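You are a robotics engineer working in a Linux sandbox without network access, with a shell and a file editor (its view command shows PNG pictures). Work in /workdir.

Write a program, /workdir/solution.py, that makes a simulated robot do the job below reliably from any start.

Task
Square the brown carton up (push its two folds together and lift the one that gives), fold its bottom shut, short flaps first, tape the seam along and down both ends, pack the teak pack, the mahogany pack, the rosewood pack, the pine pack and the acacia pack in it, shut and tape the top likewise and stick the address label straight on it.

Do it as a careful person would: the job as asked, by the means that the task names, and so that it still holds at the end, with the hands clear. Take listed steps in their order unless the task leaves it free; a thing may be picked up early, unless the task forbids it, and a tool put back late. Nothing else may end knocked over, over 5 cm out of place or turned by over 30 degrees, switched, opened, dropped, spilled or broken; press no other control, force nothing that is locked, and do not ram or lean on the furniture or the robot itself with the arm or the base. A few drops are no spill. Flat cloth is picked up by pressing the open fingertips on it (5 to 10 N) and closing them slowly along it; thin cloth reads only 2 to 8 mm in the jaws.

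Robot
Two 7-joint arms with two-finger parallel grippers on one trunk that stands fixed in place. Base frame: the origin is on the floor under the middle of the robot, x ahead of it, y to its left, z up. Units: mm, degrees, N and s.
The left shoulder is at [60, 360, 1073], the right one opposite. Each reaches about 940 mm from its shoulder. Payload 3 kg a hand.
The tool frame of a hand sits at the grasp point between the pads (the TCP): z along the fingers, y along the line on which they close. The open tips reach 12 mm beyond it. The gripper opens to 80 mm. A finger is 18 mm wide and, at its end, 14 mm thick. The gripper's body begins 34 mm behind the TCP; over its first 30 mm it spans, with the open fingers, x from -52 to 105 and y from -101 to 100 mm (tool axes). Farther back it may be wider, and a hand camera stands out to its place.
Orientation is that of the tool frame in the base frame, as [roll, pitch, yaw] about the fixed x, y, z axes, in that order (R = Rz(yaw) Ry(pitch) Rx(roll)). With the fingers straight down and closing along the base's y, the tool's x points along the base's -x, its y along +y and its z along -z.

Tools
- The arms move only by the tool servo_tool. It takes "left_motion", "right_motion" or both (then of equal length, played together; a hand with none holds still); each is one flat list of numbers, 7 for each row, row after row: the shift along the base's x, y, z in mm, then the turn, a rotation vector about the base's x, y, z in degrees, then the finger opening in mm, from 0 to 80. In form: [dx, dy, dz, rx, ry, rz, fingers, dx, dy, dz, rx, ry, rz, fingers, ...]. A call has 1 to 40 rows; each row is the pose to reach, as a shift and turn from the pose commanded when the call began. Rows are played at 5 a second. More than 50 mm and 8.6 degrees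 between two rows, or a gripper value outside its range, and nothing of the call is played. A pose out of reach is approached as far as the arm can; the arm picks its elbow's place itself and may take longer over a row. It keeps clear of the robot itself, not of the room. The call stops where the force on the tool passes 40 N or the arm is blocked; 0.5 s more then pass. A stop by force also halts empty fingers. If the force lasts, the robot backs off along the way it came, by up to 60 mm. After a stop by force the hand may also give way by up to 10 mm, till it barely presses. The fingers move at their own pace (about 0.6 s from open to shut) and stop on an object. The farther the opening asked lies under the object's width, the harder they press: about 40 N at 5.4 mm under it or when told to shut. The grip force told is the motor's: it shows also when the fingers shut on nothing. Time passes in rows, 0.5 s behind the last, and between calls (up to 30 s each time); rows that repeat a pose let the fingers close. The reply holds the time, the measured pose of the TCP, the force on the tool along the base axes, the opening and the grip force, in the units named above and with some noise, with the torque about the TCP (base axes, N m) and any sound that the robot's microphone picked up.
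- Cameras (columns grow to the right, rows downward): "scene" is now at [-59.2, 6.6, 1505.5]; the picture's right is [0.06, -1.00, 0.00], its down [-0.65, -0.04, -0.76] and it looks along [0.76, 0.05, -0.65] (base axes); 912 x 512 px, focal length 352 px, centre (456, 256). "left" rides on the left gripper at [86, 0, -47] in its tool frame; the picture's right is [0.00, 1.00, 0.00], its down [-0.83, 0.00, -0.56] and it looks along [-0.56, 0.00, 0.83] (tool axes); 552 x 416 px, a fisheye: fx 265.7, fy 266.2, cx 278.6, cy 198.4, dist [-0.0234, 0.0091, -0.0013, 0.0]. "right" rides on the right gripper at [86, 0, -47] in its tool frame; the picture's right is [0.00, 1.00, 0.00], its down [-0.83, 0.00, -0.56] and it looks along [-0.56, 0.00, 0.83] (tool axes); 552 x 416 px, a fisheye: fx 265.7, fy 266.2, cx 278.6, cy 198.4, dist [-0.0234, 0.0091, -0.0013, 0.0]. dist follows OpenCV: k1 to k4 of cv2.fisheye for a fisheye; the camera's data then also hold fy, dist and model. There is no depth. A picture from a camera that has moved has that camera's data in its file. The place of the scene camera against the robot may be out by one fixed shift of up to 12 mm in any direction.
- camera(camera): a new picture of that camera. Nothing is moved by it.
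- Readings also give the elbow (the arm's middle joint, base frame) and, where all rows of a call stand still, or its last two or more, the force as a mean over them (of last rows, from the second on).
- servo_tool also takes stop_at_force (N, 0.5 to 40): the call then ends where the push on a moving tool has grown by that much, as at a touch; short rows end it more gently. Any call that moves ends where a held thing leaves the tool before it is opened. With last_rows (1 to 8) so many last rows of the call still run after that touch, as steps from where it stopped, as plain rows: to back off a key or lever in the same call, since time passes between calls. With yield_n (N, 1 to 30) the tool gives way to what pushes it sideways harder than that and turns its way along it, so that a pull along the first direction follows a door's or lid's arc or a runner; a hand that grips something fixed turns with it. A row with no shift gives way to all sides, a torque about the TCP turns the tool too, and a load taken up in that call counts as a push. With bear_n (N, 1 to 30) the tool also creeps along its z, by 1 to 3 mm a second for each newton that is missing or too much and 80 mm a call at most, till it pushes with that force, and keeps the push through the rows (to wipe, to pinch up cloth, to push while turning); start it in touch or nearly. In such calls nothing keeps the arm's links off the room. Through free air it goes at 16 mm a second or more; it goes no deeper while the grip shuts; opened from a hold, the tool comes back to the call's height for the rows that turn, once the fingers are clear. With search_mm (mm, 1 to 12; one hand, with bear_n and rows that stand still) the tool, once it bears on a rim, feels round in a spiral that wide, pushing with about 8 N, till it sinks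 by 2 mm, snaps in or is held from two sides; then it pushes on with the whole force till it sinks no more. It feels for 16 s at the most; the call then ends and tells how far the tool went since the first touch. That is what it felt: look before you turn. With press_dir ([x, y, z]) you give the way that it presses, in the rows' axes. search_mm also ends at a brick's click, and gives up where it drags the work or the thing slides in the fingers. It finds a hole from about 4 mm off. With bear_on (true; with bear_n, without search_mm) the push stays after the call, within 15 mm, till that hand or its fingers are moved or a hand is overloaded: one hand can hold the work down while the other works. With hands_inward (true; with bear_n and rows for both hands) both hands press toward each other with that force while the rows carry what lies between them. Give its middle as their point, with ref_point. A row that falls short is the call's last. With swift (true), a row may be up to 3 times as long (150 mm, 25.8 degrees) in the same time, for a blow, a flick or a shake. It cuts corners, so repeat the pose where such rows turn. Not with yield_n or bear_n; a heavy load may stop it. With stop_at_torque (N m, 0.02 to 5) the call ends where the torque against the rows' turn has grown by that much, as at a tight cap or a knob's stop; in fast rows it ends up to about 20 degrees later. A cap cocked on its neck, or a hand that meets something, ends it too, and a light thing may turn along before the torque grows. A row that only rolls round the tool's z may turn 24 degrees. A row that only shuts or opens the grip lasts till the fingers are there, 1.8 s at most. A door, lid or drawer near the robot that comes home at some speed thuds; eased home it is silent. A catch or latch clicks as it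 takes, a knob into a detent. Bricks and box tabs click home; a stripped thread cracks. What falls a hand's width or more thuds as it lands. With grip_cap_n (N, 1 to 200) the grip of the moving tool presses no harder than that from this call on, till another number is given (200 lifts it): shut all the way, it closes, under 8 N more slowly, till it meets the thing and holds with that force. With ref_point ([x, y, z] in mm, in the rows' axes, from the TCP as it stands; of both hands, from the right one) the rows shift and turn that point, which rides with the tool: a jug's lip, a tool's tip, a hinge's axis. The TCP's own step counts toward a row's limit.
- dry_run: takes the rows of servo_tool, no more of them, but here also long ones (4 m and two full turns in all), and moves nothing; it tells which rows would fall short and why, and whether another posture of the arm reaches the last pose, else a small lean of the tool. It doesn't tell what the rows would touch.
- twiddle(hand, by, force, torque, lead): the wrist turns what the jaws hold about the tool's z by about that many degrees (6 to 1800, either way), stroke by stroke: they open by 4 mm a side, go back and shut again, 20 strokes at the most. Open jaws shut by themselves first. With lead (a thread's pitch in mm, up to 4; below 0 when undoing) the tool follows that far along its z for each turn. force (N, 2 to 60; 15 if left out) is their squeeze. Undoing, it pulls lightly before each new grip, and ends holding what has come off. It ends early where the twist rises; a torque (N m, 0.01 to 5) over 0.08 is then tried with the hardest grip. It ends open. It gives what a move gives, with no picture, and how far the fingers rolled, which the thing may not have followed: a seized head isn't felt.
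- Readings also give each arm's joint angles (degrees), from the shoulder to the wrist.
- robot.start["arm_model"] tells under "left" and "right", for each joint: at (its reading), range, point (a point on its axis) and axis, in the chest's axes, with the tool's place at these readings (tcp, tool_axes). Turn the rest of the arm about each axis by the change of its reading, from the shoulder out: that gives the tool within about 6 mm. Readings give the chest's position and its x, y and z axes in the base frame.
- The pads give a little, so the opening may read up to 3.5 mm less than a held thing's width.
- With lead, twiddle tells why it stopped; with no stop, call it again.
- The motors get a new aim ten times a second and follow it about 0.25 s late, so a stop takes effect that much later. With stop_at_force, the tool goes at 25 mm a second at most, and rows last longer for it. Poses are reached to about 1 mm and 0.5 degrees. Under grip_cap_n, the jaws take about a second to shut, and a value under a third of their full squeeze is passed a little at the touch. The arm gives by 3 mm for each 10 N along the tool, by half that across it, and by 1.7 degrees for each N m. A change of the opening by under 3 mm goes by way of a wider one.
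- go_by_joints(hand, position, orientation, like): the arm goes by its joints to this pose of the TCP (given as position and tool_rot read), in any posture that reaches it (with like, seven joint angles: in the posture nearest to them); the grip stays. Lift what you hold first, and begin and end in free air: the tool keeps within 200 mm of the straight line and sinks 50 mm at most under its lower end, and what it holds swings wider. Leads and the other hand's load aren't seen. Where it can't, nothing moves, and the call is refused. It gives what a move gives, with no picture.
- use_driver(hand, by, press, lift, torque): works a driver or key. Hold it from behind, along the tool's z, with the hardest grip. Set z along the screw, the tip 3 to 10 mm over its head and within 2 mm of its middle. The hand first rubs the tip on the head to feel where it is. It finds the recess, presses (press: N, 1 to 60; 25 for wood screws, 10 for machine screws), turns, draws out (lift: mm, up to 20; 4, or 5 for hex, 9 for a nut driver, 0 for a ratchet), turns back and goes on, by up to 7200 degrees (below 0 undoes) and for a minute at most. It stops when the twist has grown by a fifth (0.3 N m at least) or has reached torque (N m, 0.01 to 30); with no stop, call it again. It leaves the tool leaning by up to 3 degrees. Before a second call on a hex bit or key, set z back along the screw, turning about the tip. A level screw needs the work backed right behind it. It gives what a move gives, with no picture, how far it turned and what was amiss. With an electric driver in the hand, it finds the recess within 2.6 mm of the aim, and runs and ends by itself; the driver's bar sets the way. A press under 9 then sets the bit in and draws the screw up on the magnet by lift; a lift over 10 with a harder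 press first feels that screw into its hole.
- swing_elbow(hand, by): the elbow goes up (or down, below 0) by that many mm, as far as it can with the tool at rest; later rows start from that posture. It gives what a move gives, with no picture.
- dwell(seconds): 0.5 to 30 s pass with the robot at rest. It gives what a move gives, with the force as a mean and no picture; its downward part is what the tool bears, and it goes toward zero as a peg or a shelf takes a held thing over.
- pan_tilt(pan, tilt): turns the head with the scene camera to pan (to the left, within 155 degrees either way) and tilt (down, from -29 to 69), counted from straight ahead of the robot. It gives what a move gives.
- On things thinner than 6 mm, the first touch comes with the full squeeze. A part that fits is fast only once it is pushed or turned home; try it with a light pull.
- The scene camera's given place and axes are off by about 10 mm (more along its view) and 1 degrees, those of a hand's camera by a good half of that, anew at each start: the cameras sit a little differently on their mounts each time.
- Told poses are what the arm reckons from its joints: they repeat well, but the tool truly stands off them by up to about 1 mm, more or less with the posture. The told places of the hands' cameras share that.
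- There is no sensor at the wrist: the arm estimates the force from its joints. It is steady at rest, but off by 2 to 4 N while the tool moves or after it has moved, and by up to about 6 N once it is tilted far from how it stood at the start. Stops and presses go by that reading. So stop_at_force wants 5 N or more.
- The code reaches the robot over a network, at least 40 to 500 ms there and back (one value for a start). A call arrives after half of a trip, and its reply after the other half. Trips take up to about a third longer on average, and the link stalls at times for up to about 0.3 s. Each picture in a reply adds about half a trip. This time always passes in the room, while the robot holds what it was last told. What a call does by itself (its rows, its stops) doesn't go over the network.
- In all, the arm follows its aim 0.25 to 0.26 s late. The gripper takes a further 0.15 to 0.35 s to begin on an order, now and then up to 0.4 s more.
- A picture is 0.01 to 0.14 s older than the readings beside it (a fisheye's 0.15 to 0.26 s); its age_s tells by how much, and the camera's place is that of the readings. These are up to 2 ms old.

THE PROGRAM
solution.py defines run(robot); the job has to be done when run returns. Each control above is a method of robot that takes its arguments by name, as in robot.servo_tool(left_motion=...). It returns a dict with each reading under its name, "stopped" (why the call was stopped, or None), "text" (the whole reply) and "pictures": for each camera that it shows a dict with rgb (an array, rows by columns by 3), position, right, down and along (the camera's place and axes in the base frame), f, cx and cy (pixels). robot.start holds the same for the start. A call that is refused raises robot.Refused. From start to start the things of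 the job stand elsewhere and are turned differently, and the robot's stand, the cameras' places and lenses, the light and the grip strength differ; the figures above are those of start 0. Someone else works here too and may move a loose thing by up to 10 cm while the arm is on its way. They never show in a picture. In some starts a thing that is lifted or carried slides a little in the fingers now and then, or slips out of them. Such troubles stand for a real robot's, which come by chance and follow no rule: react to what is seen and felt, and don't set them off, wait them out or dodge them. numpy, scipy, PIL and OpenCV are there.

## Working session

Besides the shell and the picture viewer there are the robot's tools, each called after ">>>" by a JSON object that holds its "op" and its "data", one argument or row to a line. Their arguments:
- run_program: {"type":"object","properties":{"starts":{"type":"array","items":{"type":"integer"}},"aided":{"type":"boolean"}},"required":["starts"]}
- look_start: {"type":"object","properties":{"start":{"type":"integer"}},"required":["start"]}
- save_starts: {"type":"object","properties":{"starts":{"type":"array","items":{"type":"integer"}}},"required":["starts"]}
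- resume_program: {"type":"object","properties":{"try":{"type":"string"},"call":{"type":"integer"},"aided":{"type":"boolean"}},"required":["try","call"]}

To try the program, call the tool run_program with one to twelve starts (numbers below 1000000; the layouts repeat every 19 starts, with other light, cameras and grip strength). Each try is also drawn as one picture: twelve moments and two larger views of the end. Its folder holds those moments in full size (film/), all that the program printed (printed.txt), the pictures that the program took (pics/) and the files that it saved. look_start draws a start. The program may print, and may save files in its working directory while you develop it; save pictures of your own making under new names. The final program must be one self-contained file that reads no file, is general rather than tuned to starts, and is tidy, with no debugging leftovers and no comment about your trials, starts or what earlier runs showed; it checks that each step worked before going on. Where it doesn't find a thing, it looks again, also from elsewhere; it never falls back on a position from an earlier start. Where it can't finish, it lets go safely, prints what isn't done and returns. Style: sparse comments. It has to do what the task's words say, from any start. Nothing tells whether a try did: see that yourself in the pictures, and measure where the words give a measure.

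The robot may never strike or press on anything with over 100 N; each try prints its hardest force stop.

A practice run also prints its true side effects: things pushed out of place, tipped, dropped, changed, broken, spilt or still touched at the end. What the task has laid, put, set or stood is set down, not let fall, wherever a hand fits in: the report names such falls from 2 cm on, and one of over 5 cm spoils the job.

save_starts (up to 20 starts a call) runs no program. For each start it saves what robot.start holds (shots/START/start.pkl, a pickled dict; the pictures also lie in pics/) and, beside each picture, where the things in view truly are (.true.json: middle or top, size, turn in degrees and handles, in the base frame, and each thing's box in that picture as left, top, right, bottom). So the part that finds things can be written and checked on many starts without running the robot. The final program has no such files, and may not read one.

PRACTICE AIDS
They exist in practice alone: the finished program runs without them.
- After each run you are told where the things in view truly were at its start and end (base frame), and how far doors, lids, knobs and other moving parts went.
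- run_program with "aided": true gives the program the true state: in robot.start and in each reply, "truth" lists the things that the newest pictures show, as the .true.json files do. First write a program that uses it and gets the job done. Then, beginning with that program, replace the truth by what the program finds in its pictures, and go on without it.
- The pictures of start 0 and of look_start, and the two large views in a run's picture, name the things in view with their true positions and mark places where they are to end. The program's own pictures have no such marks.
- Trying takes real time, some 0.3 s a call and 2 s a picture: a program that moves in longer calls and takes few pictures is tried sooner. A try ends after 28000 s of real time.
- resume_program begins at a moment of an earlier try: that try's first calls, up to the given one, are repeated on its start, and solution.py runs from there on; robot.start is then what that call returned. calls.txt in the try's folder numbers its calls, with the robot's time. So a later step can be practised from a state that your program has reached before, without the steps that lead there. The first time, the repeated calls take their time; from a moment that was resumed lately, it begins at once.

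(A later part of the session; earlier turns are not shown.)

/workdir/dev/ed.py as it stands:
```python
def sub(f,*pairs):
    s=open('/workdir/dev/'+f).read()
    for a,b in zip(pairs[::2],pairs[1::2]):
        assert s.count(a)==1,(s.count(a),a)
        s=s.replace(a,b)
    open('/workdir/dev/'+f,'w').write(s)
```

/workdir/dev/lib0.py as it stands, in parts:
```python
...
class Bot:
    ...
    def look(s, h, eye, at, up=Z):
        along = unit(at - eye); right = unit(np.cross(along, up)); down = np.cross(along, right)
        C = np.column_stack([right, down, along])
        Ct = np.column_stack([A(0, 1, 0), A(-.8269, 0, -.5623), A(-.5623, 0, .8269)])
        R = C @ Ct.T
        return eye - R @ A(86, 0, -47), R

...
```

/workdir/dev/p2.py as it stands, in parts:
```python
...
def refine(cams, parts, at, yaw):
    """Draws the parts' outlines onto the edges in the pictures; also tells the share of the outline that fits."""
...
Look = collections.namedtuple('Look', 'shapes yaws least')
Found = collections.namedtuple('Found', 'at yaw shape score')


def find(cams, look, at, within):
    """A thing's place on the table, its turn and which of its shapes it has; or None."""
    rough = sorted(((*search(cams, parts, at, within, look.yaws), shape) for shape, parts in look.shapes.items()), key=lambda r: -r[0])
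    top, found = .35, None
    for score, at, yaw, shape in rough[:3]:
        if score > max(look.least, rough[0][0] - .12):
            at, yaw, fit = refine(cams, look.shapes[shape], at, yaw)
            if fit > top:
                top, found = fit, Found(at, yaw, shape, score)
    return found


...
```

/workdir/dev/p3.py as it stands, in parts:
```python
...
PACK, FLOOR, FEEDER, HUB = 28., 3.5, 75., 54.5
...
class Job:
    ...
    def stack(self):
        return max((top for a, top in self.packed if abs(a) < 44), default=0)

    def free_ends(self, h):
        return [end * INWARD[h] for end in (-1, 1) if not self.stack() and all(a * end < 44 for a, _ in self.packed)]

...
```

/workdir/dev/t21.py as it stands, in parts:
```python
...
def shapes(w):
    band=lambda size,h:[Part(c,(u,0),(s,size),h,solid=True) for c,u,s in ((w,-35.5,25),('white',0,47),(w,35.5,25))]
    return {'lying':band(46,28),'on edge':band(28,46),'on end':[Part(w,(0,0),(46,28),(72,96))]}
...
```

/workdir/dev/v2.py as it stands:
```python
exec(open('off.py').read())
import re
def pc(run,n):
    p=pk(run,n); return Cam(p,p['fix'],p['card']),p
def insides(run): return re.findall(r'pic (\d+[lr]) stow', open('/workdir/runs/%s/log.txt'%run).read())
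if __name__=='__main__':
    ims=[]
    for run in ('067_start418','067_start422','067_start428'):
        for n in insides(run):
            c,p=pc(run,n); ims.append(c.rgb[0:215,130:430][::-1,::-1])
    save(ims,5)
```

```bash
cd /workdir/dev; sed -n 381,720p p3.py
```

```text
            box = self.see_box().facing((90 + yaw) / 2)
            if norm(box.c - to) < 8 and abs(box.yaw - yaw) < 5:
                return
            pinch = box.rim - box.n * WIDE + Z * 70, frame(-Z, box.s), 44
            b.reach(pinch[0][2] + 60, left=up(pinch, 40), right=PARK['right'])
            b.mv('left', pinch, step=10)
            b.grip('left', 0)
            expect(b.gap('left') > 1, "the flap isn't between the fingers")
            n = int(max(abs(yaw - box.yaw) / 4.5, norm(to - box.c) / 12)) + 2
            b.mv('left', *[turned(up(pinch, 1), box.c, rot(Z, (yaw - box.yaw) * t), (to - box.c) * t)[:2] for t in np.linspace(0, 1, n)], hold=1)
            b.grip('left', 44)
            b.mv('left', up(b.aim['left'], 60))
            self.box = Box(to, yaw, box.hinge)
        raise Trouble("the carton doesn't follow the hand")

    def centre(self):
        self.choose_place()
        self.swing(90)

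    def spin(self, yaw):
        """Turns the shut carton between both hands, by one pair of walls after the other."""
        b, first = self.b, 45 - 1.6 * bearing(self.place)
        for _ in range(3):
            box = self.see_box()
            if norm(box.c - self.place) < 15 and abs(yaw - box.yaw) < 5:
                return
            while abs(yaw - box.yaw) + norm(box.c - self.place) > 1e-3:
                quarters = int(np.floor((box.yaw - first + 1) / 90))
                side = box.yaw - 90 * quarters
                turn = min(yaw - box.yaw, first + 90 - side)

                def hands(pre, t=0., lift=0):
                    poses = []
                    for n in (heading(side), -heading(side)):
                        R = frame(-Z * cos(8) - n * sin(8), n)
                        pose = box.top + n * (BASE[quarters % 2] - pre) + Z * (lift - 24) - R @ A(-9, 0, 12), R, 70
                        poses.append(turned(pose, box.c, rot(Z, turn * t), (self.place - box.c) * t))
                    return poses

                b.reach(box.top[2] + 45, **dict(zip(HANDS, hands(-14, 0, 35))))
                b.go(*hands(-14), step=12)
                b.go(*hands(4.5), step=6, hold=1)
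                expect((b.give('left') - b.give('right')) @ heading(side) > 3, "the carton isn't between the hands")
                b.both([hands(4.5, t) for t in np.linspace(0, 1, int(abs(turn) / 6 + norm(self.place - box.c) / 15) + 2)], hold=1)
                b.both([hands(-2, 1), hands(-14, 1), hands(-14, 1, 55)], step=25)
                self.box = box = Box(self.place, box.yaw + turn, box.hinge)
        raise Trouble("the carton doesn't follow the hands")

    # Shutting it

    def fold_short(self, most, push, wait):
        """Bends both short flaps far into the carton, so that they spring back no higher than level."""
        b, box = self.b, self.see_box().facing(90)

        def hands(a, h):
            return [(box.rim + k * box.s * (LONG - a + 54) + box.n * 26 + Z * (h + 12), frame(-Z, -box.n), 80) for k in (1, -1)]

        def both(path, **options): b.both([hands(*p) for p in path], **options)

        def touch(t):
            if t <= 90:
                d = lerp(t, [0, 90], [56, 45])
                return A(d * sin(t) - CARD * cos(t), d * cos(t) + CARD * sin(t))
            a = lerp(t, [90, 130, 150, 165], [45, 45, 32, 24])
            return A(a, CARD / sin(t) - (a - 14) * np.tan(np.radians(t - 90)))

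        b.reach(box.rim[2] + 130, **dict(zip(HANDS, hands(-25, 100))))
        both([(-25, 60)], step=15)
        press = A(-.6, -.8) * push
        both([(-6, 56), *map(touch, (*range(0, 130, 6), *np.linspace(130, most, 8))), touch(most) + press / 2, touch(most) + press], hold=2)
        felt = min(norm(b.give(h)) for h in HANDS)
        b.robot.dwell(seconds=wait)
        both([*map(touch, np.linspace(most, 90, 6)), (42, 20), (35, 50), (0, 120)], step=25)
        expect(felt > 2, "a short flap wasn't under the finger")

    def fold_long(self):
        b, box = self.b, self.see_box().facing(SEAM)

        def hands(t, pre, d=58):
            poses = []
            for n in (box.n, -box.n):
                R = frame(-Z * cos(30) - n * sin(30), n)
                along, out = Z * cos(t) - n * sin(t), n * cos(t) + Z * sin(t)
                poses.append((box.rim + Z * 3.5 + n * WIDE + along * d + out * (CARD + 9 * abs(R[:, 0] @ out) - pre) - R[:, 2] * 12, R, 60))
            return poses

        def both(path, **options): b.both([hands(*p) for p in path], **options)

        b.reach(box.rim[2] + 135, **dict(zip(HANDS, hands(0, -20, 100))))
        both([(0, -18)], step=15)
        both([(0, -5), *[(t, 1) for t in (*range(0, 81, 5), 84, 87, 90)], (90, 4)], hold=5)
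        gives = [b.give(h)[2] for h in HANDS]
        both([*[(t, -3) for t in range(85, 36, -8)], (37, -25, 110)])
        expect(min(gives) > 1.5 and max(gives) < 9, "the long flaps don't lie flat")

    # Taping

    def lean(self, h, at):
        """The tilt of the fingers away from the shoulder that brings a far point within reach."""
        return rot(np.cross(at - self.b.shoulder[h], Z), lerp(self.b.span(h, at), [770, 870], [0, 28]))

    def awry(self, gun):
        return gun.shape == 'flipped' or abs(wrap(gun.yaw - bearing(gun.at - self.b.shoulder['right']))) > 80

    def gun_shift(self, gun, walls):
        """The least shift of the gun that leaves the hand room on its handle."""
        tall = footprint('label', *self.seen['label']) + walls
        hand = on_gun(gun, -62, -17, 0)

        def cost(d):
            free = room([patch(hand + d, gun.yaw, (45, 101))], tall) + (0 if d.any() else 4)
            beyond = max(0, self.b.span('right', hand + d) - NEAR, self.b.span('right', gun.at + d) - 835) + max(0, 590 - (gun.at + d)[0])
            return norm(d) + 6 * (max(0, 8 - free) + beyond) + 9 * max(0, 5 - room(footprint('tape gun', gun.at + d, *gun[1:]), tall)) * d.any()
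        return min((heading(gun.yaw + t) * d for t in range(0, 360, 30) for d in range(0, 101, 10)), key=cost)

    def see_gun(self):
        def behind(at, yaw):
            out = bearing(at - self.b.shoulder['right'])
            yaw = out + np.clip(wrap(yaw - out), -60, 60)
            return {'right': eye_pose(self.b.nearer('right', at - heading(yaw) * 125 + Z * 235, 680), yaw, 0)}
        return self.locate('tape gun', behind, 950)

    def slide_gun(self, gun, by):
        """Slides the gun under the fingertips, which press on the middle of its roll."""
        b, hub = self.b, on_gun(gun, 35.5, 9.5, HUB if gun.shape == 'lying' else HUB + 4)
        out = bearing(hub - b.shoulder['right'])
        turn = max(range(-75, 76, 25), key=lambda t: min(15, room([patch(p, out + t, (75, 101), (-25, 0)) for p in (hub, hub + by)], self.box.base)) - abs(t) / 10)
        R = self.lean('right', max(hub, hub + by, key=lambda p: b.span('right', p))) @ frame(-Z, -heading(out + turn))
        pose = hub + Z * (A(9, 32, 0) @ np.abs(R[2])) - R[:, 2] * 12, R, 36
        b.reach(950, right=up(pose, 60))
        b.mv('right', up(pose, 8), step=25)
        depth = self.bear(pose, Z, 4.5)
        b.mv('right', shifted(pose, by - Z * depth), step=6, hold=1)
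        b.mv('right', shifted(pose, by + Z * 60), step=25)
        self.seen['tape gun'] = gun._replace(at=gun.at + by)

    def roomy(self, gun):
        return gun._replace(at=gun.at + self.gun_shift(gun, self.box.base))

    def gun_spot(self, shape):
        return self.roomy(Found(A(640, self.gun_home.at[1], TABLE), 0, shape, 1))

    def on_handle(self, gun, u, to, turn):
        """The upright hand on the handle, the way round from which its wrist can make that turn."""
        at = on_gun(gun, u, -17.5, 29 if gun.shape == 'lying' else 18)
        return min(((at, frame(-Z, heading(gun.yaw + k)), 50) for k in (0, 180)),
                   key=lambda pose: max(abs(self.b.roll('right', p) + 45) for p in (pose, (to, turn @ pose[1]))))

    def grip_gun(self, pose, cap=200):
        b = self.b
        self.lifted.add('tape gun')
        b.reach(950, right=up(pose, 45))
        b.mv('right', pose, hold=1, stop_at_force=15)
        b.mv('right', (None, None, 0), hold=3 if cap > 40 else 6, grip_cap_n=cap)
        if not 18 < b.gap('right') < 26:
            b.grip('right', 60)
            raise Trouble("the gun's handle isn't between the fingers")

    def put_gun(self, pose, gun):
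        b = self.b
        b.mv('right', up(pose, 16)[:2], step=6)
        with contextlib.suppress(Trouble):
            b.mv('right', up(pose, 1)[:2], step=2.5, hold=1, stop_at_force=12)
        b.grip('right', 50)
        self.seen['tape gun'] = gun
        b.mv('right', up(b.aim['right'], 60), step=25)

    def turn_gun(self, gun):
        """Carries the gun to a free spot and lays it there with its handle toward the robot."""
        b, spot, Q = self.b, self.gun_spot(gun.shape), rot(Z, -gun.yaw)
        pose = self.on_handle(gun, -75, spot.at, Q)
        to = turned(pose, gun.at, Q, spot.at - gun.at)
        self.grip_gun(pose)
        b.mv('right', up(pose, 150)[:2], step=12)
        b.mv('right', (b.nearer('right', b.aim['right'][0], 740),))
        b.reach(self.box.top[2] + 130, right=up(to, 130)[:2])
        self.put_gun(to, spot)

    def flip_gun(self, gun):
        """Lifts the gun by its handle's end, so that it swings down in a light grip, turns it and lays it down hub up."""
        b, spot, length, Q = self.b, self.gun_spot('lying'), 292, rot(Z, 180 - gun.yaw)
        nose = on_gun(spot, length - 140, -17.5, 0)
        pose = self.on_handle(gun, -140, nose + Z * length, Q)
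        try:
            self.grip_gun(pose, 12)
            b.mv('right', (on_gun(gun, -90, -17.5, 200),), (on_gun(gun, -40, -17.5, length + 25),), (nose - X * 60 + Z * (length + 25),), step=15)
            b.mv('right', (None, Q @ pose[1]), turn=6)
            b.mv('right', *[(nose + rot(Y, -t) @ A(29 * ramp(t, 5, 45), 0, length), rot(Y, lerp(t, [10, 90], [-25, 0])) @ Q @ pose[1]) for t in range(10, 91, 5)],
                 step=12, hold=1)
            b.grip('right', 50)
        finally:
            b.mv('right', (None,), grip_cap_n=200)
        self.seen['tape gun'] = spot

    def ready_gun(self):
        """Sees to it that the gun lies hub up, with room for the hand."""
        for tries in range(7, -1, -1):
            gun = self.see_gun()
            by, end = self.gun_shift(gun, self.box.base), on_gun(gun, -140, -17, 0)
            end_free = room([patch(end, gun.yaw, (35, 101))], footprint('label', *self.seen['label']) + self.box.base) > 5
            if gun.shape == 'flipped' and end_free and self.b.span('right', end) < NEAR - 30:
                self.flip_gun(gun)
            elif by.any() and tries > 3:
                self.slide_gun(gun, by * 1.1)
            elif self.awry(gun):
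                self.turn_gun(gun)
            else:
                return gun
        raise Trouble("the gun doesn't lie as it should")

    def bear(self, pose, normal, give):
        """Presses the right hand on a face till the arm gives by that much; tells how far past the pose its aim then is."""
        depth = give
        for _ in range(6):
            self.b.mv('right', shifted(pose, -normal * depth), step=3, hold=2)
            short = give - self.b.give('right') @ normal
            if abs(short) < .8:
                return depth
            depth += 1.1 * short
        raise Trouble("the hand doesn't feel what it should bear on")

    def lay_strip(self, box, roller, begin, whole):
        b, end, self.strip_begun = self.b, BASE[0] + 13, True
        b.sounds.clear()
        sink = self.bear(roller(begin, 13, -10), Z, 4.2)
        if whole:
            b.mv('right', roller(15, 13 - sink, -10), step=8, hold=1)
            expect('rip' in b.sounds, "the tape doesn't take")
            b.mv('left', seam_hold(box, 5), shifted(seam_hold(box, 40), box.s * 25), shifted(seam_hold(box, 60), box.s * 30 + box.n * 150),
                 side_hold(box, 50, 45), side_hold(box, 8), step=30)
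            b.mv('left', side_hold(box, -6), step=3, hold=1)
            sink += self.bear(roller(15, 17.2 - sink, -10), Z, 4.2) - 4.2
        b.mv('right', roller(end - 18, 13 - sink, -10), step=8, hold=1)
        r = 18.5 - sink
        try:
            b.mv('right', *[roller(BASE[0] + r * sin(a), r * cos(a), -10 - 80 * a / 90) for a in (0, 22, 45, 68, 90)], roller(BASE[0] + r, -9, -90))
            wall = BASE[0] + r - 1.5
            wall -= self.bear(roller(wall, -9, -90), box.s, 3.6)
            b.mv('right', roller(wall, -47, -90), step=4, hold=2)
            b.sounds.clear()
            b.mv('right', roller(wall + 9, -49, -75), roller(wall + 8, -52, -60), roller(wall + 5, -54, -48))
            for a, lean in ((1.5, -42), (-2.5, -40), (-6.5, -38)):
                if 'snap' not in b.sounds:
                    b.mv('right', roller(wall + a, -54, lean), step=4, turn=3, hold=1)
        finally:
            if b.holds('right'):
                b.mv('right', shifted(b.aim['right'], box.s * 30), roller(end + 22, 45, -28), shifted(roller(40, 55, -25), -box.n * 110))

    def tape(self, whole):
        """Lays a strip toward the robot and down the near end: over the whole seam, or from its last third."""
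        b, box = self.b, self.see_box().facing(SEAM)
        self.box, begin = box, -88 if whole else 35
        hold = seam_hold if whole else side_hold

        def roller(a, z, lean):
            u, w = box.s * sin(lean) - Z * cos(lean), box.s * cos(lean) + Z * sin(lean)
            return gun_grip(u, w, box.top + box.s * a + Z * z - u * 179 - w * 33)

        if self.strip_begun and self.taped(box, begin):
            return
        pick, home = gun_pick(self.ready_gun()), self.roomy(self.gun_home)
        rest, beside = gun_pick(home)[:2], shifted(roller(0, 40, -20), -box.n * 170)
        level = A(650, box.c[1] - 250, TABLE + 120), rest[1]
        back = []
        self.grip_gun(pick)
        try:
            b.mv('right', up(pick, 60)[:2], step=10)
            b.mv('right', at_height(pick, level[0][2])[:2], (A(pick[0][0], *level[0][1:]),), level, step=30)
            b.reach(box.top[2] + 130, left=hold(box, 70))
            b.mv('left', hold(box, 8), step=10)
            b.mv('left', hold(box, -6), step=3)
            back = [beside, level]
            b.mv('right', beside, roller(begin, 40, -10))
            b.mv('right', roller(begin, 24, -10), step=15)
            self.lay_strip(box, roller, begin, whole)
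        finally:
            if b.holds('right'):
                b.mv('right', up(b.aim['right'], 15), *back)
                b.mv('left', at_height(b.aim['left'], box.top[2] + 130), step=30)
                b.mv('right', at_height(rest, level[0][2]), up(rest, 50), step=30)
                self.put_gun(rest, home)
            else:
                self.seen['tape gun'] = home._replace(at=b.pos('right') * FLAT + X * 40 + Z * TABLE)
        expect(self.taped(box, begin), "the tape doesn't cover the seam and the end")

    def taped(self, box, begin):
        self.strip_begun = False
        self.b.reach(box.top[2] + 110, left=PARK['left'], right=eye_pose(box.top + box.s * 250 + Z * 190, SEAM - 180, -8))
        cam = self.b.shoot('right')
        lines = (plane(box.top, box.n, box.s, (-55, -11, 11, 55), np.arange(begin + 25, LONG - 5, 3)),
                 plane(box.top + box.s * BASE[0], box.n, -Z, (-55, -11, 11, 55), np.arange(10, 40, 2)))
        return all(np.mean(yellow[:, 1:3].min(1) - yellow[:, ::3].mean(1) > .12) > .85 for line in lines for yellow in [cam.at(cam.tint[2], line)])

    def tidy(self):
        gun = self.see_gun()
        if self.awry(gun) or norm(self.gun_home.at - gun.at) > 150:
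            self.turn_gun(self.ready_gun())
            gun = self.see_gun()
        if norm(self.gun_home.at - gun.at) > 25:
            self.slide_gun(gun, self.gun_home.at - gun.at)
        self.b.park()

    # Packing

    def pack_grip(self, h, at, yaw):
        return min(((at + Z * 25, frame(-Z, heading(yaw + k)), 66) for k in (0, 180)), key=lambda p: abs(self.b.roll(h, p) + 20))

    def hand_room(self, h, at, facing, more=0):
        """What the hand and wrist cover, up to the flaps' height, with the camera on the side they are facing."""
        return [patch(at, facing, half, (shift, 0)) for half, shift in (((32, 102 + more), 0), ((80, 40 + more), 27))] + \
               [patch(at, bearing(at - self.b.shoulder[h]), (100, 58), (-45, 0))]

    def pack_room(self, h, at, yaw, more=0):
        return self.hand_room(h, at, bearing(self.pack_grip(h, at, yaw)[1][:, 0]), more)

    def box_place(self, keep_free, others, h=None):
        """The nearest place to slide the carton to that leaves these patches free and, for a hand, is in its reach."""
        box = self.box.facing(90)
        for c in [box.c] + sorted((A(x, y, TABLE) for x in (645, 675) for y in range(-160, 321, 20)), key=lambda c: norm(c - box.c)):
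            moved = c is not box.c
            base = [patch(c, 90, BASE)] if moved else box.base
            if (not h or self.b.span(h, c + X * 30) < NEAR - 10 * moved) and room(base, keep_free) > 6 + 10 * moved:
                if not moved or room([patch(p, 90, BASE) for p in np.linspace(c, box.c, 6, endpoint=False)], others) > min(10, room(box.base, others)):
                    return c

    def plan_pack(self, wood):
        """Which hand takes the pack, whereto it is drawn first if it lies badly, and where the carton has to stand for that."""
        at, yaw, shape, _ = self.seen[wood]
        others, plans = self.others(wood), []
        hands = sorted((h for h in HANDS if self.b.span(h, at) < 910), key=lambda h: self.b.span(h, at))
        for h in hands:
            c = self.box_place(self.pack_room(h, at, yaw, 40 * (shape in STANDING)), self.others(), h)
            if c is not None and (shape in STANDING or self.b.span(h, at) < NEAR + 8 and room([patch(at, yaw, (10, 48))], others) > 0):
                return h, None, c
        for h in hands:
            for to, ways in self.draws(h, at):
                way = room([patch(p, yaw, (48, 23)) for p in np.linspace(to, at, 6, endpoint=False)], others)
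                fingers = room([patch(to, yaw, (14, 50))], others)
                cost = 3 * norm(to - at) + 20 * max(0, 15 - way) + 20 * max(0, 10 - fingers)
                if way > -25 and to[0] > 600 and all(cost < plan[0] for plan in plans):
```

```bash
cd /workdir/dev; sed -n 721,1021p p3.py; cat dbg.py drop.py mk2.sh
```

```text
                    then = self.box_place(self.pack_room(h, to, yaw), others, h)
                    for R, covered in ways if then is not None else ():
                        c = self.box_place(covered + [patch(to, yaw, (48, 23))], self.others())
                        if c is not None:
                            plans.append((cost + norm(c - self.box.c) + norm(then - c), h, (to, R), c))
        return min(plans, key=lambda p: p[0])[1:] if plans else None

    def draws(self, h, at):
        """Places to slide a pack to, each with the ways to hold the hand for it and what it then covers."""
        b, S = self.b, self.b.shoulder[h] * FLAT + Z * TABLE
        out, far = bearing(at - S), b.span(h, at) - NEAR
        places = [S + heading(out + turn) * (NEAR - r) for turn in range(-10, 11, 2) for r in (12, 45, 90)]
        if far > 0:
            tilt = lerp(far, [10, 50, 80, 105], [8, 18, 30, 42])
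            R = frame(-Z * cos(tilt) + heading(out) * sin(tilt), heading(out))
            return [(to, [(R, [patch(p, out, (60 + back, wide), (-back, 0)) for p in (at, to) for back, wide in ((far / 3, 102), (far * 1.35, 80))])])
                    for to in places]
        places += [at + heading(t) * d for d in (40, 80, 120) for t in range(0, 360, 45)]
        leaning = {facing: frame(-Z * cos(18) - heading(facing) * sin(18), heading(facing)) for facing in range(0, 360, 90)}
        return [(to, [(R, [q for p in (at, to) for q in self.hand_room(h, p + heading(facing) * 20, facing)]) for facing, R in leaning.items()
                      if all(b.span(h, p + heading(facing) * 90) < NEAR and abs(b.roll(h, (p, R)) + 45) < 150 for p in (at, to))])
                for to in places if b.span(h, to) < NEAR - 10]

    def draw_in(self, h, at, to, R):
        """Slides a pack under the fingertips."""
        b = self.b
        out = unit((at - b.shoulder[h]) * FLAT) * (b.span(h, at) > NEAR)

        def tip(p, z): return p + Z * (PACK + z) - R @ A(-9 * np.sign(R[2, 0]), 0, 12), R, 6

        b.reach(985, **{h: tip(at - out * 90, 200)})
        b.mv(h, tip(at - out * 60, 80), tip(at - out * 15, 25), step=25)
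        b.mv(h, tip(at, 6), tip(at, -4), step=4, hold=1)
        b.mv(h, tip(to, -4), step=10, hold=1)
        b.mv(h, tip(to, 10), tip(to - out * 20, 200), step=25)

    def shunt(self, wood):
        """Pushes a pack that lies close to the carton's left end away with the carton itself."""
        c, found = self.box.c, self.seen[wood]
        ahead, left, _ = found.at - c
        expect(abs(ahead) < 100 and 0 < left < 260, f'the {wood} pack is out of reach')
        self.swing(90, c + Y * 130)
        self.seen[wood] = found._replace(at=found.at + Y * (285 - left))
        self.swing(90, c)

    def topple(self, h, wood):
        """Tips a standing pack over by its upper edge, or pushes a propped one down, to the side with more room."""
        b, (at, yaw, shape, _) = self.b, self.seen[wood]
        height = STANDING[shape]

        def free(side):
            lands = at + side * (14 + height / 2)
            return min(room([patch(lands, yaw, (48, height / 2))], self.others(wood) + self.box.base), lands[0] - 600, NEAR - b.span(h, lands) + 60)
        side = max((heading(yaw + 90), heading(yaw - 90)), key=free)
        R = self.lean(h, max(at, at + side * (30 + height * .6), key=lambda p: b.span(h, p))) @ self.pack_grip(h, at, yaw)[1]

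        def tip(t, z=-2.5):
            return at + side * (28 - 7 * cos(t) + height * sin(t)) + Z * (7 * sin(t) + height * cos(t) + z) - R[:, 2] * 12, R, 0

        way = [tip(0, 30), tip(0, 6), *map(tip, range(0, 41, 5))]
        if shape == 'propped':
            way = [shifted(tip(0, z - height), side * a) for a, z in ((-70, 80), (-70, PACK + 6), (10, PACK + 6))]
        b.reach(985, **{h: way[0]})
        b.mv(h, *way, step=4)
        b.mv(h, shifted(up(way[-1], 18), side * 25), up(way[-1], 120), step=15)
        self.seen[wood] = Found(at + side * (14 + height / 2), yaw + 90 * (shape == 'on end'), 'lying', 1)

    def see_pack(self, h, wood):
        def afar(at, _):
            return {h: eye_pose(self.b.nearer(h, at + Z * 310, min(660, self.b.span(h, at) - 110)), bearing(at - self.b.shoulder[h]), 0)}

        self.b.park(*set(HANDS) - {h})
        return self.locate(wood, afar, 985)

    def pack(self, wood):
        b = self.b
        self.see_box()
        if wood in self.lifted:
            self.arrange(min(HANDS, key=lambda h: b.span(h, self.box.c)), wood)
            if wood in self.seen:
                self.see_pack(min(HANDS, key=lambda h: b.span(h, self.seen[wood].at)), wood)
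        for _ in range(10):
            if wood not in self.seen:
                return
            before, plan = self.seen[wood], self.plan_pack(wood)
            if not plan:
                self.shunt(wood)
                continue
            h, draw, c = plan
            if norm(c - self.box.c):
                self.swing(90, c)
                continue
            found = self.see_pack(h, wood)
            if norm(found.at - before.at) > 8 or found.shape != before.shape:
                continue
            if found.shape in STANDING:
                self.topple(h, wood)
            elif draw is None:
                self.move_pack(h, wood)
            else:
                self.draw_in(h, found.at, *draw)
                self.seen[wood] = found._replace(at=draw[0])
                self.see_pack(h, wood)
        raise Trouble(f"the {wood} pack doesn't come within reach")

    def move_pack(self, h, wood):
        b, (at, yaw, *_) = self.b, self.seen[wood]
        pick = self.pack_grip(h, at, yaw)
        b.reach(975, **{h: up(pick, 100)})
        found = find([b.shoot(h)], LOOKS[wood], at, 130)
        self.seen[wood] = found or self.seen[wood]
        if found and norm(found.at - at) < 12 and abs(wrap(found.yaw - yaw, 180)) < 10:
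            pick = turned(pick, at, rot(Z, wrap(found.yaw - yaw, 180)), found.at - at)
            b.mv(h, up(pick, 30))
            b.mv(h, pick, hold=1, stop_at_force=15)
            b.grip(h, 0, hold=3)
            expect(41 < b.gap(h) < 50, f"the {wood} pack isn't between the fingers")
            self.lifted.add(wood)
            b.mv(h, up(pick, 50)[:2], step=12)
            self.stow(h, wood, pick[:2])

    def inside(self, h, a, z, opening=None, off=26.5, lean=0):
        """The hand in the open carton, by a toward the end that is farther from its arm."""
        box = self.box.facing(90)
        inward = box.s * INWARD[h]
        return box.c + box.n * off + inward * a + Z * z, frame(-Z + inward * sin(lerp(a, [17, 26], [0, 8])) - box.n * sin(lean), -box.n), opening

    def enter(self, h, opening=None):
        inside = functools.partial(self.inside, h)
        self.b.reach(975, **{h: inside(0, 215, opening, off=12, lean=6)})
        self.b.mv(h, inside(0, 146, off=12, lean=6), inside(0, 146, off=33, lean=6), inside(0, 118, off=31, lean=3), step=5, stop_at_force=12)

    def stow(self, h, wood, pick):
        b = self.b
        try:
            self.enter(h)
        except Trouble:
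            if b.holds(h):
                b.reach(975, **{h: up(pick, 30)})
                b.mv(h, pick, step=8, hold=1)
                b.grip(h, 66)
            else:
                self.seen[wood] = self.seen[wood]._replace(at=(b.pos(h) * .7 + pick[0] * .3) * FLAT + Z * TABLE)
            raise
        self.arrange(h, wood, self.deposit(h))

    def stack(self):
        return max((top for a, top in self.packed if abs(a) < 44), default=0)

    def free_ends(self, h):
        return [end * INWARD[h] for end in (-1, 1) if not self.stack() and all(a * end < 44 for a, _ in self.packed)]

    def deposit(self, h):
        """The first two packs go to the carton's ends, the others on a stack between them: that leaves the short flaps room to bend."""
        b, inside = self.b, functools.partial(self.inside, h)
        end = next(iter(self.free_ends(h)), 0)
        a, low = (0, 26, -21)[end], max(34, FLOOR + 25 + self.stack())
        with contextlib.suppress(Trouble):
            b.mv(h, inside(0, max(70, low + 12)), inside(a, low + 12), step=12, hold=1)
            b.mv(h, inside(a, low), step=4, hold=1)
        held = b.holds(h)
        b.grip(h, 58)
        if end and held:
            b.mv(h, inside(a, 55))
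            self.shove(h, end, 73, 26.5, 34)
        b.mv(h, inside(0, b.aim[h][0][2] - TABLE + 2), inside(0, 235), step=30)
        return Found(inside(95 * end, 0)[0], self.box.yaw + 90, self.stack() + PACK, held)

    def shove(self, h, end, reach, off, z):
        """Pushes a pack toward an end with a finger's back, so far from the middle."""
        b, inside = self.b, functools.partial(self.inside, h, off=off)
        back, on = (-19, min(17, reach - 14)) if end > 0 else (26, -min(19, reach - 14))
        with contextlib.suppress(Trouble):
            b.mv(h, inside(back, z + 21, 0), step=20, hold=2)
            b.mv(h, inside(back, z), inside(on, z), step=8)
            b.mv(h, *[inside(on, z, np.clip(2 * (reach - 14 - abs(on)), 0, opening)) for opening in (20, 40, 60, 72, 80)], hold=2)
        b.mv(h, inside(0, z + 2, min(60, b.aim[h][2])))

    def see_inside(self, h, wood):
        b, box, over = self.b, self.box.facing(90), self.inside(h, 0, 235, 80)
        b.park(*set(HANDS) - {h})
        if norm(b.aim[h][0] - over[0]) > 5:
            b.reach(975, **{h: over})
        cam = brightened(b.shoot(h), b.mount[h], plane(box.c + Z * 7, box.s, box.n, range(-115, 116, 5), range(-20, 81, 5)))
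        found = find([cam], PACKED[wood], box.c, (70, 105))
        if found and all(abs((found.at - box.c) @ box.s - a) > 15 or top != found.shape for a, top in self.packed):
            return found

    def arrange(self, h, wood, laid=None):
        """Looks for a pack in the carton and, as far as the hand gets at it, sets it in its place; laid is where it was let go of."""
        b, box, inside = self.b, self.box.facing(90), functools.partial(self.inside, h)
        inward = box.s * INWARD[h]
        for tries in range(4, -1, -1):
            found = self.see_inside(h, wood)
            if not (found or laid):
                return
            at, yaw, top, _ = found or laid
            u, a, n = heading(yaw), (at - box.c) @ inward, (at - box.c) @ box.n
            half, end, off = 48 * abs(u @ box.s) + 23 * abs(u @ box.n), 1 if a > 0 else -1, np.clip(n, 22, 31)
            placed = abs(a) < 14 and top == self.stack() + PACK and not self.free_ends(h) and laid and laid.score
            if placed or abs(a) - half > 65 or not (found and tries):
                break
            along = a + (off - n) * (u @ inward) / (u @ box.n) if half < 42 else np.inf
            if -34 < along < 39 and abs(n - off) < 38 and top % PACK == 0:
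                laid = self.regrip(h, np.clip(along, -21, 26), off, max(34, FLOOR + top - 3)) or found._replace(score=0)
            elif end in self.free_ends(h) or half >= 42 and not self.stack():
                beside = room([patch(at, yaw, (48, 23))], [patch(inside(-19 if end > 0 else 26, 0)[0], box.yaw, (14, 9))]) > 2
                reach = (73 if half < 42 else 119 - 2 * half) if end in self.free_ends(h) else 26
                self.enter(h, 0)
                self.shove(h, end, reach, off, 34 if beside else FLOOR + top + 11)
                b.mv(h, inside(0, 235), step=30)
                laid = found._replace(score=0)
            else:
                break
        self.packed.append((a * INWARD[h], top))
        del self.seen[wood]

    def regrip(self, h, a, off, z):
        b, inside = self.b, functools.partial(self.inside, h, off=off)
        self.enter(h, 80)
        with contextlib.suppress(Trouble):
            b.mv(h, inside(a, 118), inside(a, z), hold=1, stop_at_force=12)
            b.grip(h, 0, hold=3)
            expect(41 < b.gap(h) < 50, "the pack isn't between the fingers")
            b.mv(h, inside(a, max(z, FLOOR + 25 + self.stack()) + 14), step=8)
            return self.deposit(h)
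        b.grip(h, 80)
        b.mv(h, inside(a, 118), inside(0, 118), inside(0, 235), step=20)

    # Labelling

    def label(self):
        b = self.b
        if self.box.c[1] > 75:
            self.choose_place([SEAM])
            self.spin(self.box.yaw)
        for tries in (1, 0):
            box = self.see_box().facing(SEAM)
            look = Look({'stuck': [Part('pale', (0, 0), LABEL, box.top[2] + 1 - TABLE)]}, range(-90, 90, 3), .6)
            stuck = find([b.shoot(h) for h in HANDS], look, box.c, 90)
            if stuck or not tries:
                break
            self.lay_label(box)
        expect(stuck and abs(wrap(stuck.yaw - box.yaw, 180)) < 8, "the label isn't straight on the carton")
        u = heading(wrap(stuck.yaw, 180))

        def dab(a, w, z):
            return label_grip(stuck.at * FLAT + u * a + np.cross(Z, u) * w + Z * (box.top[2] + z), u, 90, -1, 0)

        b.park('left')
        b.reach(960, right=dab(-40, 0, 40))
        b.mv('right', dab(-40, 0, 10), step=15, hold=1)
        b.mv('right', *[dab(a, w, z) for a in (-40, 0, 40) for w in (0, 24, -24) for z in (8, 8, 4, 1, -2, -3, -3, 3, 8)])

    def lay_label(self, box):
        """Lifts and pinches the label's free end, lets it hang, sets its other end on a long flap and lays it down from there."""
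        b, third = self.b, LABEL[0] / 3

        def fingers(at, yaw):
            """Skewed so that they don't line up with the forearm."""
            off = yaw - bearing(at - b.shoulder['right'])
            side = 1 if off > 4 else -1
            return side, max(0, .8 * (32 - side * off))

        def over(at, yaw, back, z, opening, pitch):
            return label_grip(at + Z * (FEEDER + z) - heading(yaw) * back, heading(yaw), pitch, *fingers(at, yaw), opening)

        def scoop(a, opening=26, back=0):
            """The lower pad under the label's last third, which is bent up by a."""
            tip = third * A(cos(a) + .5, sin(a)) - 13 * A(cos(38), sin(38)) + (opening / 2 + 1.5) * A(-sin(38), cos(38))
            return over(*found, tip[0] + back, tip[1], opening, 38)

        b.park('left')
        found = self.locate('label', lambda *p: {'right': over(*p, 60, 130, 80, 80)}, 950)[:2]
        side, skew = fingers(*found)
        b.reach(940, right=over(*found, 80, 130, 26, 75))
        b.mv('right', over(*found, 80, 60, 26, 38), scoop(-10, back=35), step=25)
        b.mv('right', scoop(-10), step=8, hold=1)
        b.mv('right', *map(scoop, range(-5, 41, 5)), *[scoop(42, opening) for opening in (26, 20, 20, 14, 14, 9, 9, 4, 4, 4, 0)], hold=3)
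        b.mv('right', over(*found, 42, 26, 0, 38), over(*found, 50, 48, 0, 38), over(*found, 60, 110, 0, 38), step=6)
        b.mv('right', over(*found, 60, 200, 0, 75))
        u, middle = box.s * side, box.top - box.n * 43 + box.s * 40 * ramp(b.span('right', box.c), 710, 755)

        def lay(t, z=0, opening=0):
            crease = middle + u * (52 - 2 * third * cos(t)) + Z * (2 * third * sin(t) + z)
            return label_grip(crease + (Z * sin(85) - u * cos(85)) * (third - 13), u, 85, side, skew, opening)

        b.reach(995, right=lay(85, 25))
        b.mv('right', *map(lay, (85, 78, 70, 62, 54, 46, 38, 30, 22, 14, 7, 0)), step=5, hold=1)
        b.mv('right', *[shifted(lay(0, z, opening), u * 9) for z, opening in ((2, 20), (2, 20), (2, 50), (2, 50), (2, 80), (2, 80), (40, 80))], step=10)


def run(robot):
    job = Job(robot)
    steps = job.steps()
    for k, (_, step, *arguments) in enumerate(steps):
        why = job.attempt(step, *arguments)
        if why:
            print(f'Stopped: {why}. Not done:', '; '.join(name for name, *_ in steps[k:]))
            return
    print('The carton is packed, taped and labelled.')


# ---- dev only
import pickle, sys
np.set_printoptions(precision=1, suppress=True, linewidth=250)
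_log = open('log.txt', 'w', buffering=1)
_S = {'n': 0, 'truth': {}, 'b': None}
def L(*a): print(*a, file=_log)
def _who():
    f, out = sys._getframe(2), []
    while f:
        if f.f_code.co_name in Job.__dict__ and f.f_code.co_name != 'attempt': out.append('%s:%d' % (f.f_code.co_name, f.f_lineno))
        f = f.f_back
    return '<'.join(out[:2])
def _tell(T):
    out = []
    for t in T:
        n = t['name'].replace('brown carton', 'C')
        if 'now' in t:
            if 'flap' in n and abs(t['now']) < .5 or n in ('C back wall', 'C right wall'): continue
            out.append('%s %.1f' % (n[2:].replace(' flap', '').replace('bottom', 'B').replace('top', 'T'), t['now']))
        elif n == 'C inside': out.append('in %s %s' % (t['top'], t['yaw']))
        elif 'pack' in n and t['foot_top_z'][0] > 741: out.append('%s %s %s %s' % (n[:2], t['centre'], t['yaw'], t['tilt']))
    return '; '.join(sorted(out))
class _Spy:
    def __init__(s, r): s.r, s.start, s.Refused = r, r.start, r.Refused
    def __getattr__(s, k):
        def f(**a):
            _S['n'] += 1
            try: return getattr(s.r, k)(**a)
            except s.Refused as e:
                L('REFUSED', k, e); _S['n'] -= 1; raise
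        return f
_play = Bot.play
def _p(b, rows, **o):
    try: _play(b, rows, **o)
    except Trouble as e:
        L('  !!', e, [l[:300] for l in b.last['text'].split('\n') if 'as far as' in l or 'stopped' in l]); raise
    finally:
        L('#%d t=%.0f %s' % (_S['n'], b.last['time'], _who()), *['| %s %s g%s F%s %.1f/%.0f q%s' % (h[0], b.pos(h).round(), b.give(h), A(*b.last[h + '_contact_force']).round(), b.gap(h), b.last[h + '_grip_force'], A(*b.last[h + '_joint angles']).astype(int)) for h in rows],
          *[l for l in b.last['text'].split('\n') if l.startswith('heard')])
Bot.play = _p
_shoot = Bot.shoot
def _s(b, c):
    new = c not in b.pictures; cam = _shoot(b, c); _S['b'] = b
    if new:
        T = b.last.get('truth') or []
        _S['truth'].update({t['name']: t for t in T})
        pickle.dump({**cam.pic, 'truth': T, 'fix': b.mount.get(c), 'card': b.card.get(c)}, open('%03d%s.pkl' % (_S['n'], c[0]), 'wb'))
        L('  pic %03d%s' % (_S['n'], c[0]), _who(), _tell(T))
    return cam
Bot.shoot = _s
def _f(cams, look, at, within):
    found = _find(cams, look, at, within); shapes, yaws, _ = look
    k = next((n for n, v in [*LOOKS.items(), *PACKED.items(), *[(n, l) for n, ls in FALLEN.items() for l in ls]] if v[0] is shapes), 'label' if 'stuck' in shapes else 'box' if 85 in shapes and 3 in shapes else 'carton')
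    if not found:
        score, a, y = search(cams, next(iter(shapes.values())), at, within, yaws)
        L('  find %s x%d NONE (first shape: score %.2f fit %.2f)' % (k, len(cams), score, refine(cams, next(iter(shapes.values())), a, y)[2]), a[:2], y); return found
    name, dy = {'carton': ('brown carton', 90), 'box': ('brown carton inside', 0), 'tape gun': ('red tape gun', 0), 'label': ('address label', 90)}.get(k, (k + ' pack', 0))
    t = _S['truth'].get(name)
    a = found.at + (heading(found.yaw + 90) * 85 * cos(found.shape) if k == 'carton' else 0)
    err = t and ('err', (a - A(*t.get('centre', t.get('top'))))[:2], '%.1f' % wrap(found.yaw - t['yaw'] - dy, 180))
    L('  find %s/%s x%d score %.2f fit %.2f' % (k, found.shape, len(cams), found.score, refine(cams, shapes[found.shape], *found[:2])[2]), found.at[:2], '%.1f' % found.yaw, *(err or ()))
    return found
_find, find = find, _f
_attempt = Job.attempt
def _a(j, step, *a):
    def wrapped(*a):
        L('STEP', step.__name__, a, 'call', _S['n'])
        def plain(v): return (v.c, v.yaw, v.hinge) if isinstance(v, Box) else tuple(v) if isinstance(v, Found) else {k: plain(x) for k, x in v.items()} if isinstance(v, dict) else v
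            pickle.dump({'job': {k: plain(v) for k, v in j.__dict__.items() if k != 'b'}, 'mount': j.b.mount, 'card': j.b.card}, open('state%03d.pk' % _S['n'], 'wb'))
        try: return step(*a)
        except Exception as e:
            L('TROUBLE', repr(e)); print('t=%.0f #%d %s: %s' % (j.b.last['time'], _S['n'], step.__name__, str(e)[:70])); raise
    return _attempt(j, wrapped, *a)
Job.attempt = _a
_run = run
def run(robot): _run(_Spy(robot))


# ---- dev only: lets go of a carried thing on purpose, to exercise the recovery
_D = {'rng': None, 'gun': 0, 'pack': 0}
_RATE = {'gun': .011, 'pack': .016}
_MOST = {'gun': 3, 'pack': 4}
_play2 = Bot.play
def _dropping(b, rows, **o):
    if _D['rng'] is None: _D['rng'] = np.random.default_rng(int(abs(b.last['left_position'][0] * 1000 + b.last['right_position'][1] * 10)))
    f, names = sys._getframe(1), []
    while f: names.append(f.f_code.co_name); f = f.f_back
    kind = 'gun' if 'tape' in names and not {'lay_strip', 'ready_gun'} & set(names) else 'pack' if 'move_pack' in names and 'regrip' not in names else None
    for h, r in rows.items():
        if kind and len(rows) == 1 and b.holds(h) and r[-1][2] == 0 and _D[kind] < _MOST[kind]:
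            for k in range(len(r)):
                if norm(r[k][0] - (r[k - 1] if k else b.aim[h])[0]) > 4 and _D['rng'].random() < _RATE[kind]:
                    _D[kind] += 1
                    _play2(b, {h: r[:k + 1] + [(*r[k][:2], 80)] * 4}, **o)
                    _play2(b, {h: [(*r[k][:2], 0)] * 2})
                    L('  FORCED DROP', kind, r[k][0].round(), _who()); print('t=%.0f #%d forced drop of %s at %s' % (b.last['time'], _S['n'], kind, r[k][0].round()))
                    b.sounds.append('thud')
                    raise Trouble('forced drop')
    return _play2(b, rows, **o)
Bot.play = _dropping
#!/bin/bash
cd /workdir/dev; cat p1.py p2.py p3.py "$@" > ../solution.py; python3 -m py_compile ../solution.py
```

```bash
cd /workdir/dev
python3 - <<'E'
from ed import sub
sub('p2.py', """            at, yaw, fit = refine(cams, look.shapes[shape], at, yaw)
            if fit > top:""", """            at, yaw, fit = refine(cams, look.shapes[shape], at, yaw)
            fit -= UNLIKELY.get(shape, 0)
            if fit > top:""", """Found = collections.namedtuple('Found', 'at yaw shape score')
""", """Found = collections.namedtuple('Found', 'at yaw shape score')
UNLIKELY = {'propped': .1}
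""")
E
cat mc.py; cat v5.py; cat scan2.py
```

```text
import sys; sys.argv=sys.argv[:1]+sys.argv[1:]
args=sys.argv[1:]
from scan2 import *
import scan2, time
rng=np.random.default_rng(int(args[0])); N=int(args[1])
fails=0; tot=0
for it in range(N):
    n=int(rng.integers(19)); m=Mock(n); j=Job(m); W['job']=j
    lay=W['lay']={k:(A(v[0][0],v[0][1],TABLE),v[1]) for k,v in LAY[n].items()}
    if 'tape gun' not in lay: lay['tape gun']=(A(739,-276,TABLE),-7) if n==0 else (A(750,lay['flat carton'][0][1]-370,TABLE),0)
    j.seen={k:Found(*lay[k],'lying',.7) for k in LOOKS}; j.gun_home=j.seen['tape gun']; j.choose_place(); j.box=Box(j.place,90,UPRIGHT)
    g=j.seen['tape gun']; j.seen['tape gun']=g._replace(at=g.at+j.gun_shift(g,j.box.base))
    k=int(rng.integers(5)); wood=WOODS[k]
    for w in WOODS[:k]: del j.seen[w]
    try:
        for _ in range(4):
            h,draw,c=j.plan_pack(wood); j.box=Box(c,90,UPRIGHT)
            if draw: j.seen[wood]=j.seen[wood]._replace(at=draw[0])
    except Trouble: print('normal fails',n,wood); continue
    at,yaw=j.seen[wood][:2]
    for _ in range(50):
        t=rng.random(); p=at+(j.box.c-at)*t+A(*rng.normal(0,25,2),0); y=yaw+rng.normal(0,35)
        if room([patch(p,y,(48,23))],j.others(wood)+j.box.base)>0 and p[0]>575: break
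    else: continue
    shape=rng.choice(['lying','on edge','on end','propped'],p=[.6,.2,.1,.1])
    j.seen[wood]=Found(p,y,str(shape),.7); j.lifted.add(wood); tot+=1
    j.b.aim=dict(PARK); 
    for hh in HANDS: j.b.aim[hh]=(j.b.pos(hh),j.b.ori(hh),80)
    acts=[]
    for nm in ('swing','topple','draw_in','move_pack'):
        def f(*a,nm=nm,o=getattr(j,nm)):
            acts.append(nm[:4]+(':%d'%a[1][1] if nm=='swing' else ':'+a[0][0])); 
            if nm=='swing': j.box=Box(a[1],90,UPRIGHT); return
            if nm=='move_pack': del j.seen[a[1]]; return
            return o(*a)
        setattr(j,nm,f)
    j.arrange=lambda *a:None; j.see_box=lambda: j.box
    c0=j.box.c; t0=time.time()
    try: j.pack(wood); res='ok'
    except Trouble as e: res='FAIL %s'%e; fails+=1
    if res!='ok' or m.bad or len(args)>2: print('L%d'%n,wood,shape,p[:2],'%.0f'%y,'box',c0[:2],acts,res,len(m.bad) and m.bad[0],'%.1fs'%(time.time()-t0),flush=True)
print(fails,tot)
from v2 import *
from v3 import boxof
import sys
class FB:
    def __init__(s): s.moves=[]; s.mount={}; s.aim={}
    def park(s,*a): pass
    def reach(s,*a,**k): pass
    def mv(s,*a,**k): pass
    def shoot(s,h): return s.cam
for st in sys.argv[1:]:
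    run='067_start'+st; j=Job.__new__(Job); j.b=b=FB(); j.free_ends=[-1,1]; j.stack=0; out=[]
    j.regrip=lambda h,a,z: out.append('REGRIP %.0f %.0f'%(a,z)); j.shove=lambda *a: out.append('SHOVE %s'%(a,)); j.enter=lambda *a: None
    for wood,n in zip(WOODS,insides(run)):
        p=pk(run,n); h={'l':'left','r':'right'}[n[-1]]; j.box=boxof(p); b.cam=Cam(p,p['fix']); b.mount[h]=p['fix']; b.aim[h]=j.inside(h,0,235); j.seen={wood:1}
        t=tr(p,wood+' pack'); P=A(*t['centre']); box=j.box
        laid=Found(P*FLAT,box.yaw+90,j.stack+PACK,True)
        cam=brightened(b.cam,p['fix'],plane(box.c + Z * 7, box.s, box.n, range(-115, 116, 5), range(-20, 81, 5)))
        f=find([cam],PACKED[wood],box.c,(70,105))
        j.arrange(h,wood,laid)
        out.append('%s a=%.0f n=%.0f %s -> %s %s'%(wood[:2],(P-box.c)@box.s,(P-box.c)@box.n,f and '%d %.2f e%.0f y%.0f'%(f.shape,f.score,norm((f.at-P)[:2]),wrap(f.yaw-t['yaw'],180)),j.free_ends,j.stack))
    print(st,' | '.join(out))
# mock scan of the whole Job with stubbed perception (dev only)
import sys; sys.path.insert(0,'/workdir/dev')
from mock import Mock
import pickle
for f in ('p1','p2','p3'): exec(open('/workdir/dev/%s.py'%f).read())
np.set_printoptions(precision=0, suppress=True, linewidth=200)
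LAY=pickle.load(open('/workdir/dev/layouts.pkl','rb'))
def margins(m,i0=0):
    w={}
    for t,q in m.trace[i0:]:
        for h in HANDS:
            a=m.arm[h]; d=np.minimum(q[h]-a.lo,a.hi-q[h]); d[3]=min(q[h][3]-30,174-q[h][3])
            if d.min()<w.get(h,(99,))[0]: w[h]=(int(d.min()),'q%d'%(d.argmin()+1))
    return w
_expect=expect
def expect(ok,why):
    if 'out of reach' in why: _expect(ok,why)
class C: pic=None; card=None; tint=[0,0,0]
C.at=lambda s,im,P: np.zeros(P.shape[:2])
Bot.shoot=lambda b,c: C()
Bot.holds=lambda b,h: b.aim[h][2]==0
Bot.gap=lambda b,h: 22
Job.bear=lambda j,pose,n,g: (j.b.mv('right',shifted(pose,-n*g),step=3,hold=2),g)[1]
brightened=lambda *a: None
mount_error=lambda p: np.zeros(6); card_by_table=colour_of=lambda *a: None; Cam=lambda *a: None
W={}
_sq,_lf=Job.squeeze_folds,Job.lift_fold
def sq(j,o,yaw): _sq(j,o,yaw); W['t']=REST; W['o']=o-heading(yaw+90)*170*(cos(2)-cos(10))
def lf(j,o,yaw,t): _lf(j,o,yaw,t); W['t']=92; W['o']=j.carton
Job.squeeze_folds,Job.lift_fold=sq,lf
REST=49
def find(cams,look,at,within):
    shapes=look[0]; j=W['job']; name=next((n for n,v in LOOKS.items() if v[0] is shapes),None) or next((n for n,v in FALLEN.items() if v[0][0] is shapes),None)
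    if any(look is v for v in PACKED.values()): return None
    if name is None:
        if 'stuck' in shapes:
            W['stuck']=not W.get('stuck',True)
            if not W['stuck']: return None
        if 'stuck' in shapes or 3 in shapes and 85 in shapes: return Found(j.box.c,j.box.yaw,0,.7)
        yaw=W['lay']['flat carton'][1]
        return Found(W['o']-heading(yaw+90)*85*cos(W['t']),yaw,W['t'],.7)
    return j.seen[name] if name in j.seen else Found(*W['lay'][name],'lying',.7)
def scan(n,only=None,verbose=False):
    m=Mock(n); j=Job(m); W['job']=j; lay=W['lay']={k:(A(v[0][0],v[0][1],TABLE),v[1]) for k,v in LAY[n].items()}
    if 'tape gun' not in lay: lay['tape gun']=(A(739,-276,TABLE),-7) if n==0 else (A(750,lay['flat carton'][0][1]-370,TABLE),0)
    W['t']=2; W['o']=lay['flat carton'][0]
    out=[]; W['m']=m; W['spans']=[]
    for name,step,*a in j.steps():
        i0,b0,t0=len(m.trace),len(m.bad),m.t
        try: step(*a)
        except Trouble as e: out.append('%s TROUBLE %s'%(name,e)); j.seen.pop(a[0] if a else '',None)
        W['spans'].append((name,i0,len(m.trace)))
        w=margins(m,i0); low={h:v for h,v in w.items() if v[0]<6}
        if low or len(m.bad)>b0 or verbose: out.append('  %s %.0fs %s %s'%(name,m.t-t0,low,m.bad[b0:b0+1]+m.bad[-1:] if len(m.bad)>b0 else ''))
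    print('L%d t=%.0f place'%(n,m.t),j.place[:2]); print('\n'.join(out)); sys.stdout.flush()
if __name__=='__main__':
    for n in map(int,sys.argv[1:]): scan(n,verbose=len(sys.argv)==2)
```

```bash
cd /workdir/dev; (timeout 500 python3 mc.py 1 60 > a.txt 2>&1 &) ; python3 - <<'E'
import re
s=open('v5.py').read()
s=s.replace("j.free_ends=[-1,1]; j.stack=0;","j.packed=[];").replace("j.stack+PACK","j.stack()+PACK").replace("j.free_ends,j.stack))","j.free_ends(h),j.stack()))").replace("lambda h,a,z: out.append('REGRIP %.0f %.0f'%(a,z))","lambda h,a,off,z: out.append('REGRIP %.0f %.0f'%(a,z))")
open('v5.py','w').write(s)
E
./mk2.sh; timeout 400 python3 v5.py 418 419 421 422 424 2>&1 | tail -20; sleep 60; cat a.txt
```

```text
418 te a=-93 n=25 28 0.87 e0 y-0 -> [-1] 0 | ma a=99 n=24 28 0.76 e2 y-0 -> [] 0 | ro a=-0 n=25 28 0.88 e0 y-1 -> [] 28.0 | pi a=-0 n=24 56 0.91 e2 y-1 -> [] 56.0 | ac a=-0 n=28 84 0.97 e1 y-0 -> [] 84.0
419 te a=-93 n=26 28 0.83 e2 y-0 -> [-1] 0 | ma a=97 n=24 28 0.90 e3 y0 -> [] 0 | ro a=0 n=26 28 0.90 e1 y0 -> [] 28.0 | pi a=-1 n=27 56 0.97 e1 y0 -> [] 56.0 | ac a=-1 n=27 84 0.96 e1 y-0 -> [] 84.0
421 te a=-94 n=26 28 0.86 e2 y0 -> [-1] 0 | ma a=97 n=20 28 0.86 e3 y-0 -> [] 0 | ro a=0 n=26 28 0.91 e0 y0 -> [] 28.0 | pi a=-1 n=27 56 0.98 e0 y-0 -> [] 56.0 | ac a=-1 n=27 84 0.95 e1 y0 -> [] 84.0
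422 te a=-93 n=25 28 0.83 e2 y0 -> [-1] 0 | ma a=97 n=23 28 0.87 e2 y-0 -> [] 0 | ro a=1 n=26 28 0.85 e1 y-0 -> [] 28.0 | pi a=1 n=25 56 0.93 e1 y0 -> [] 56.0 | ac a=1 n=26 84 0.98 e1 y0 -> [] 84.0
424 te a=-94 n=28 28 0.86 e1 y0 -> [-1] 0 | ma a=97 n=24 28 0.91 e1 y-1 -> [] 0 | ro a=1 n=25 28 0.89 e1 y-1 -> [] 28.0 | pi a=1 n=26 56 0.86 e1 y-0 -> [] 56.0 | ac a=1 n=27 84 0.96 e1 y0 -> [] 84.0
L13 pine lying [777. 245.] -44 box [675. 100.] [] FAIL the pine pack is out of reach 0 0.8s
L13 pine propped [825. 285.] -117 box [675. 100.] ['topp:l'] FAIL the pine pack is out of reach 0 0.7s
2 60
```

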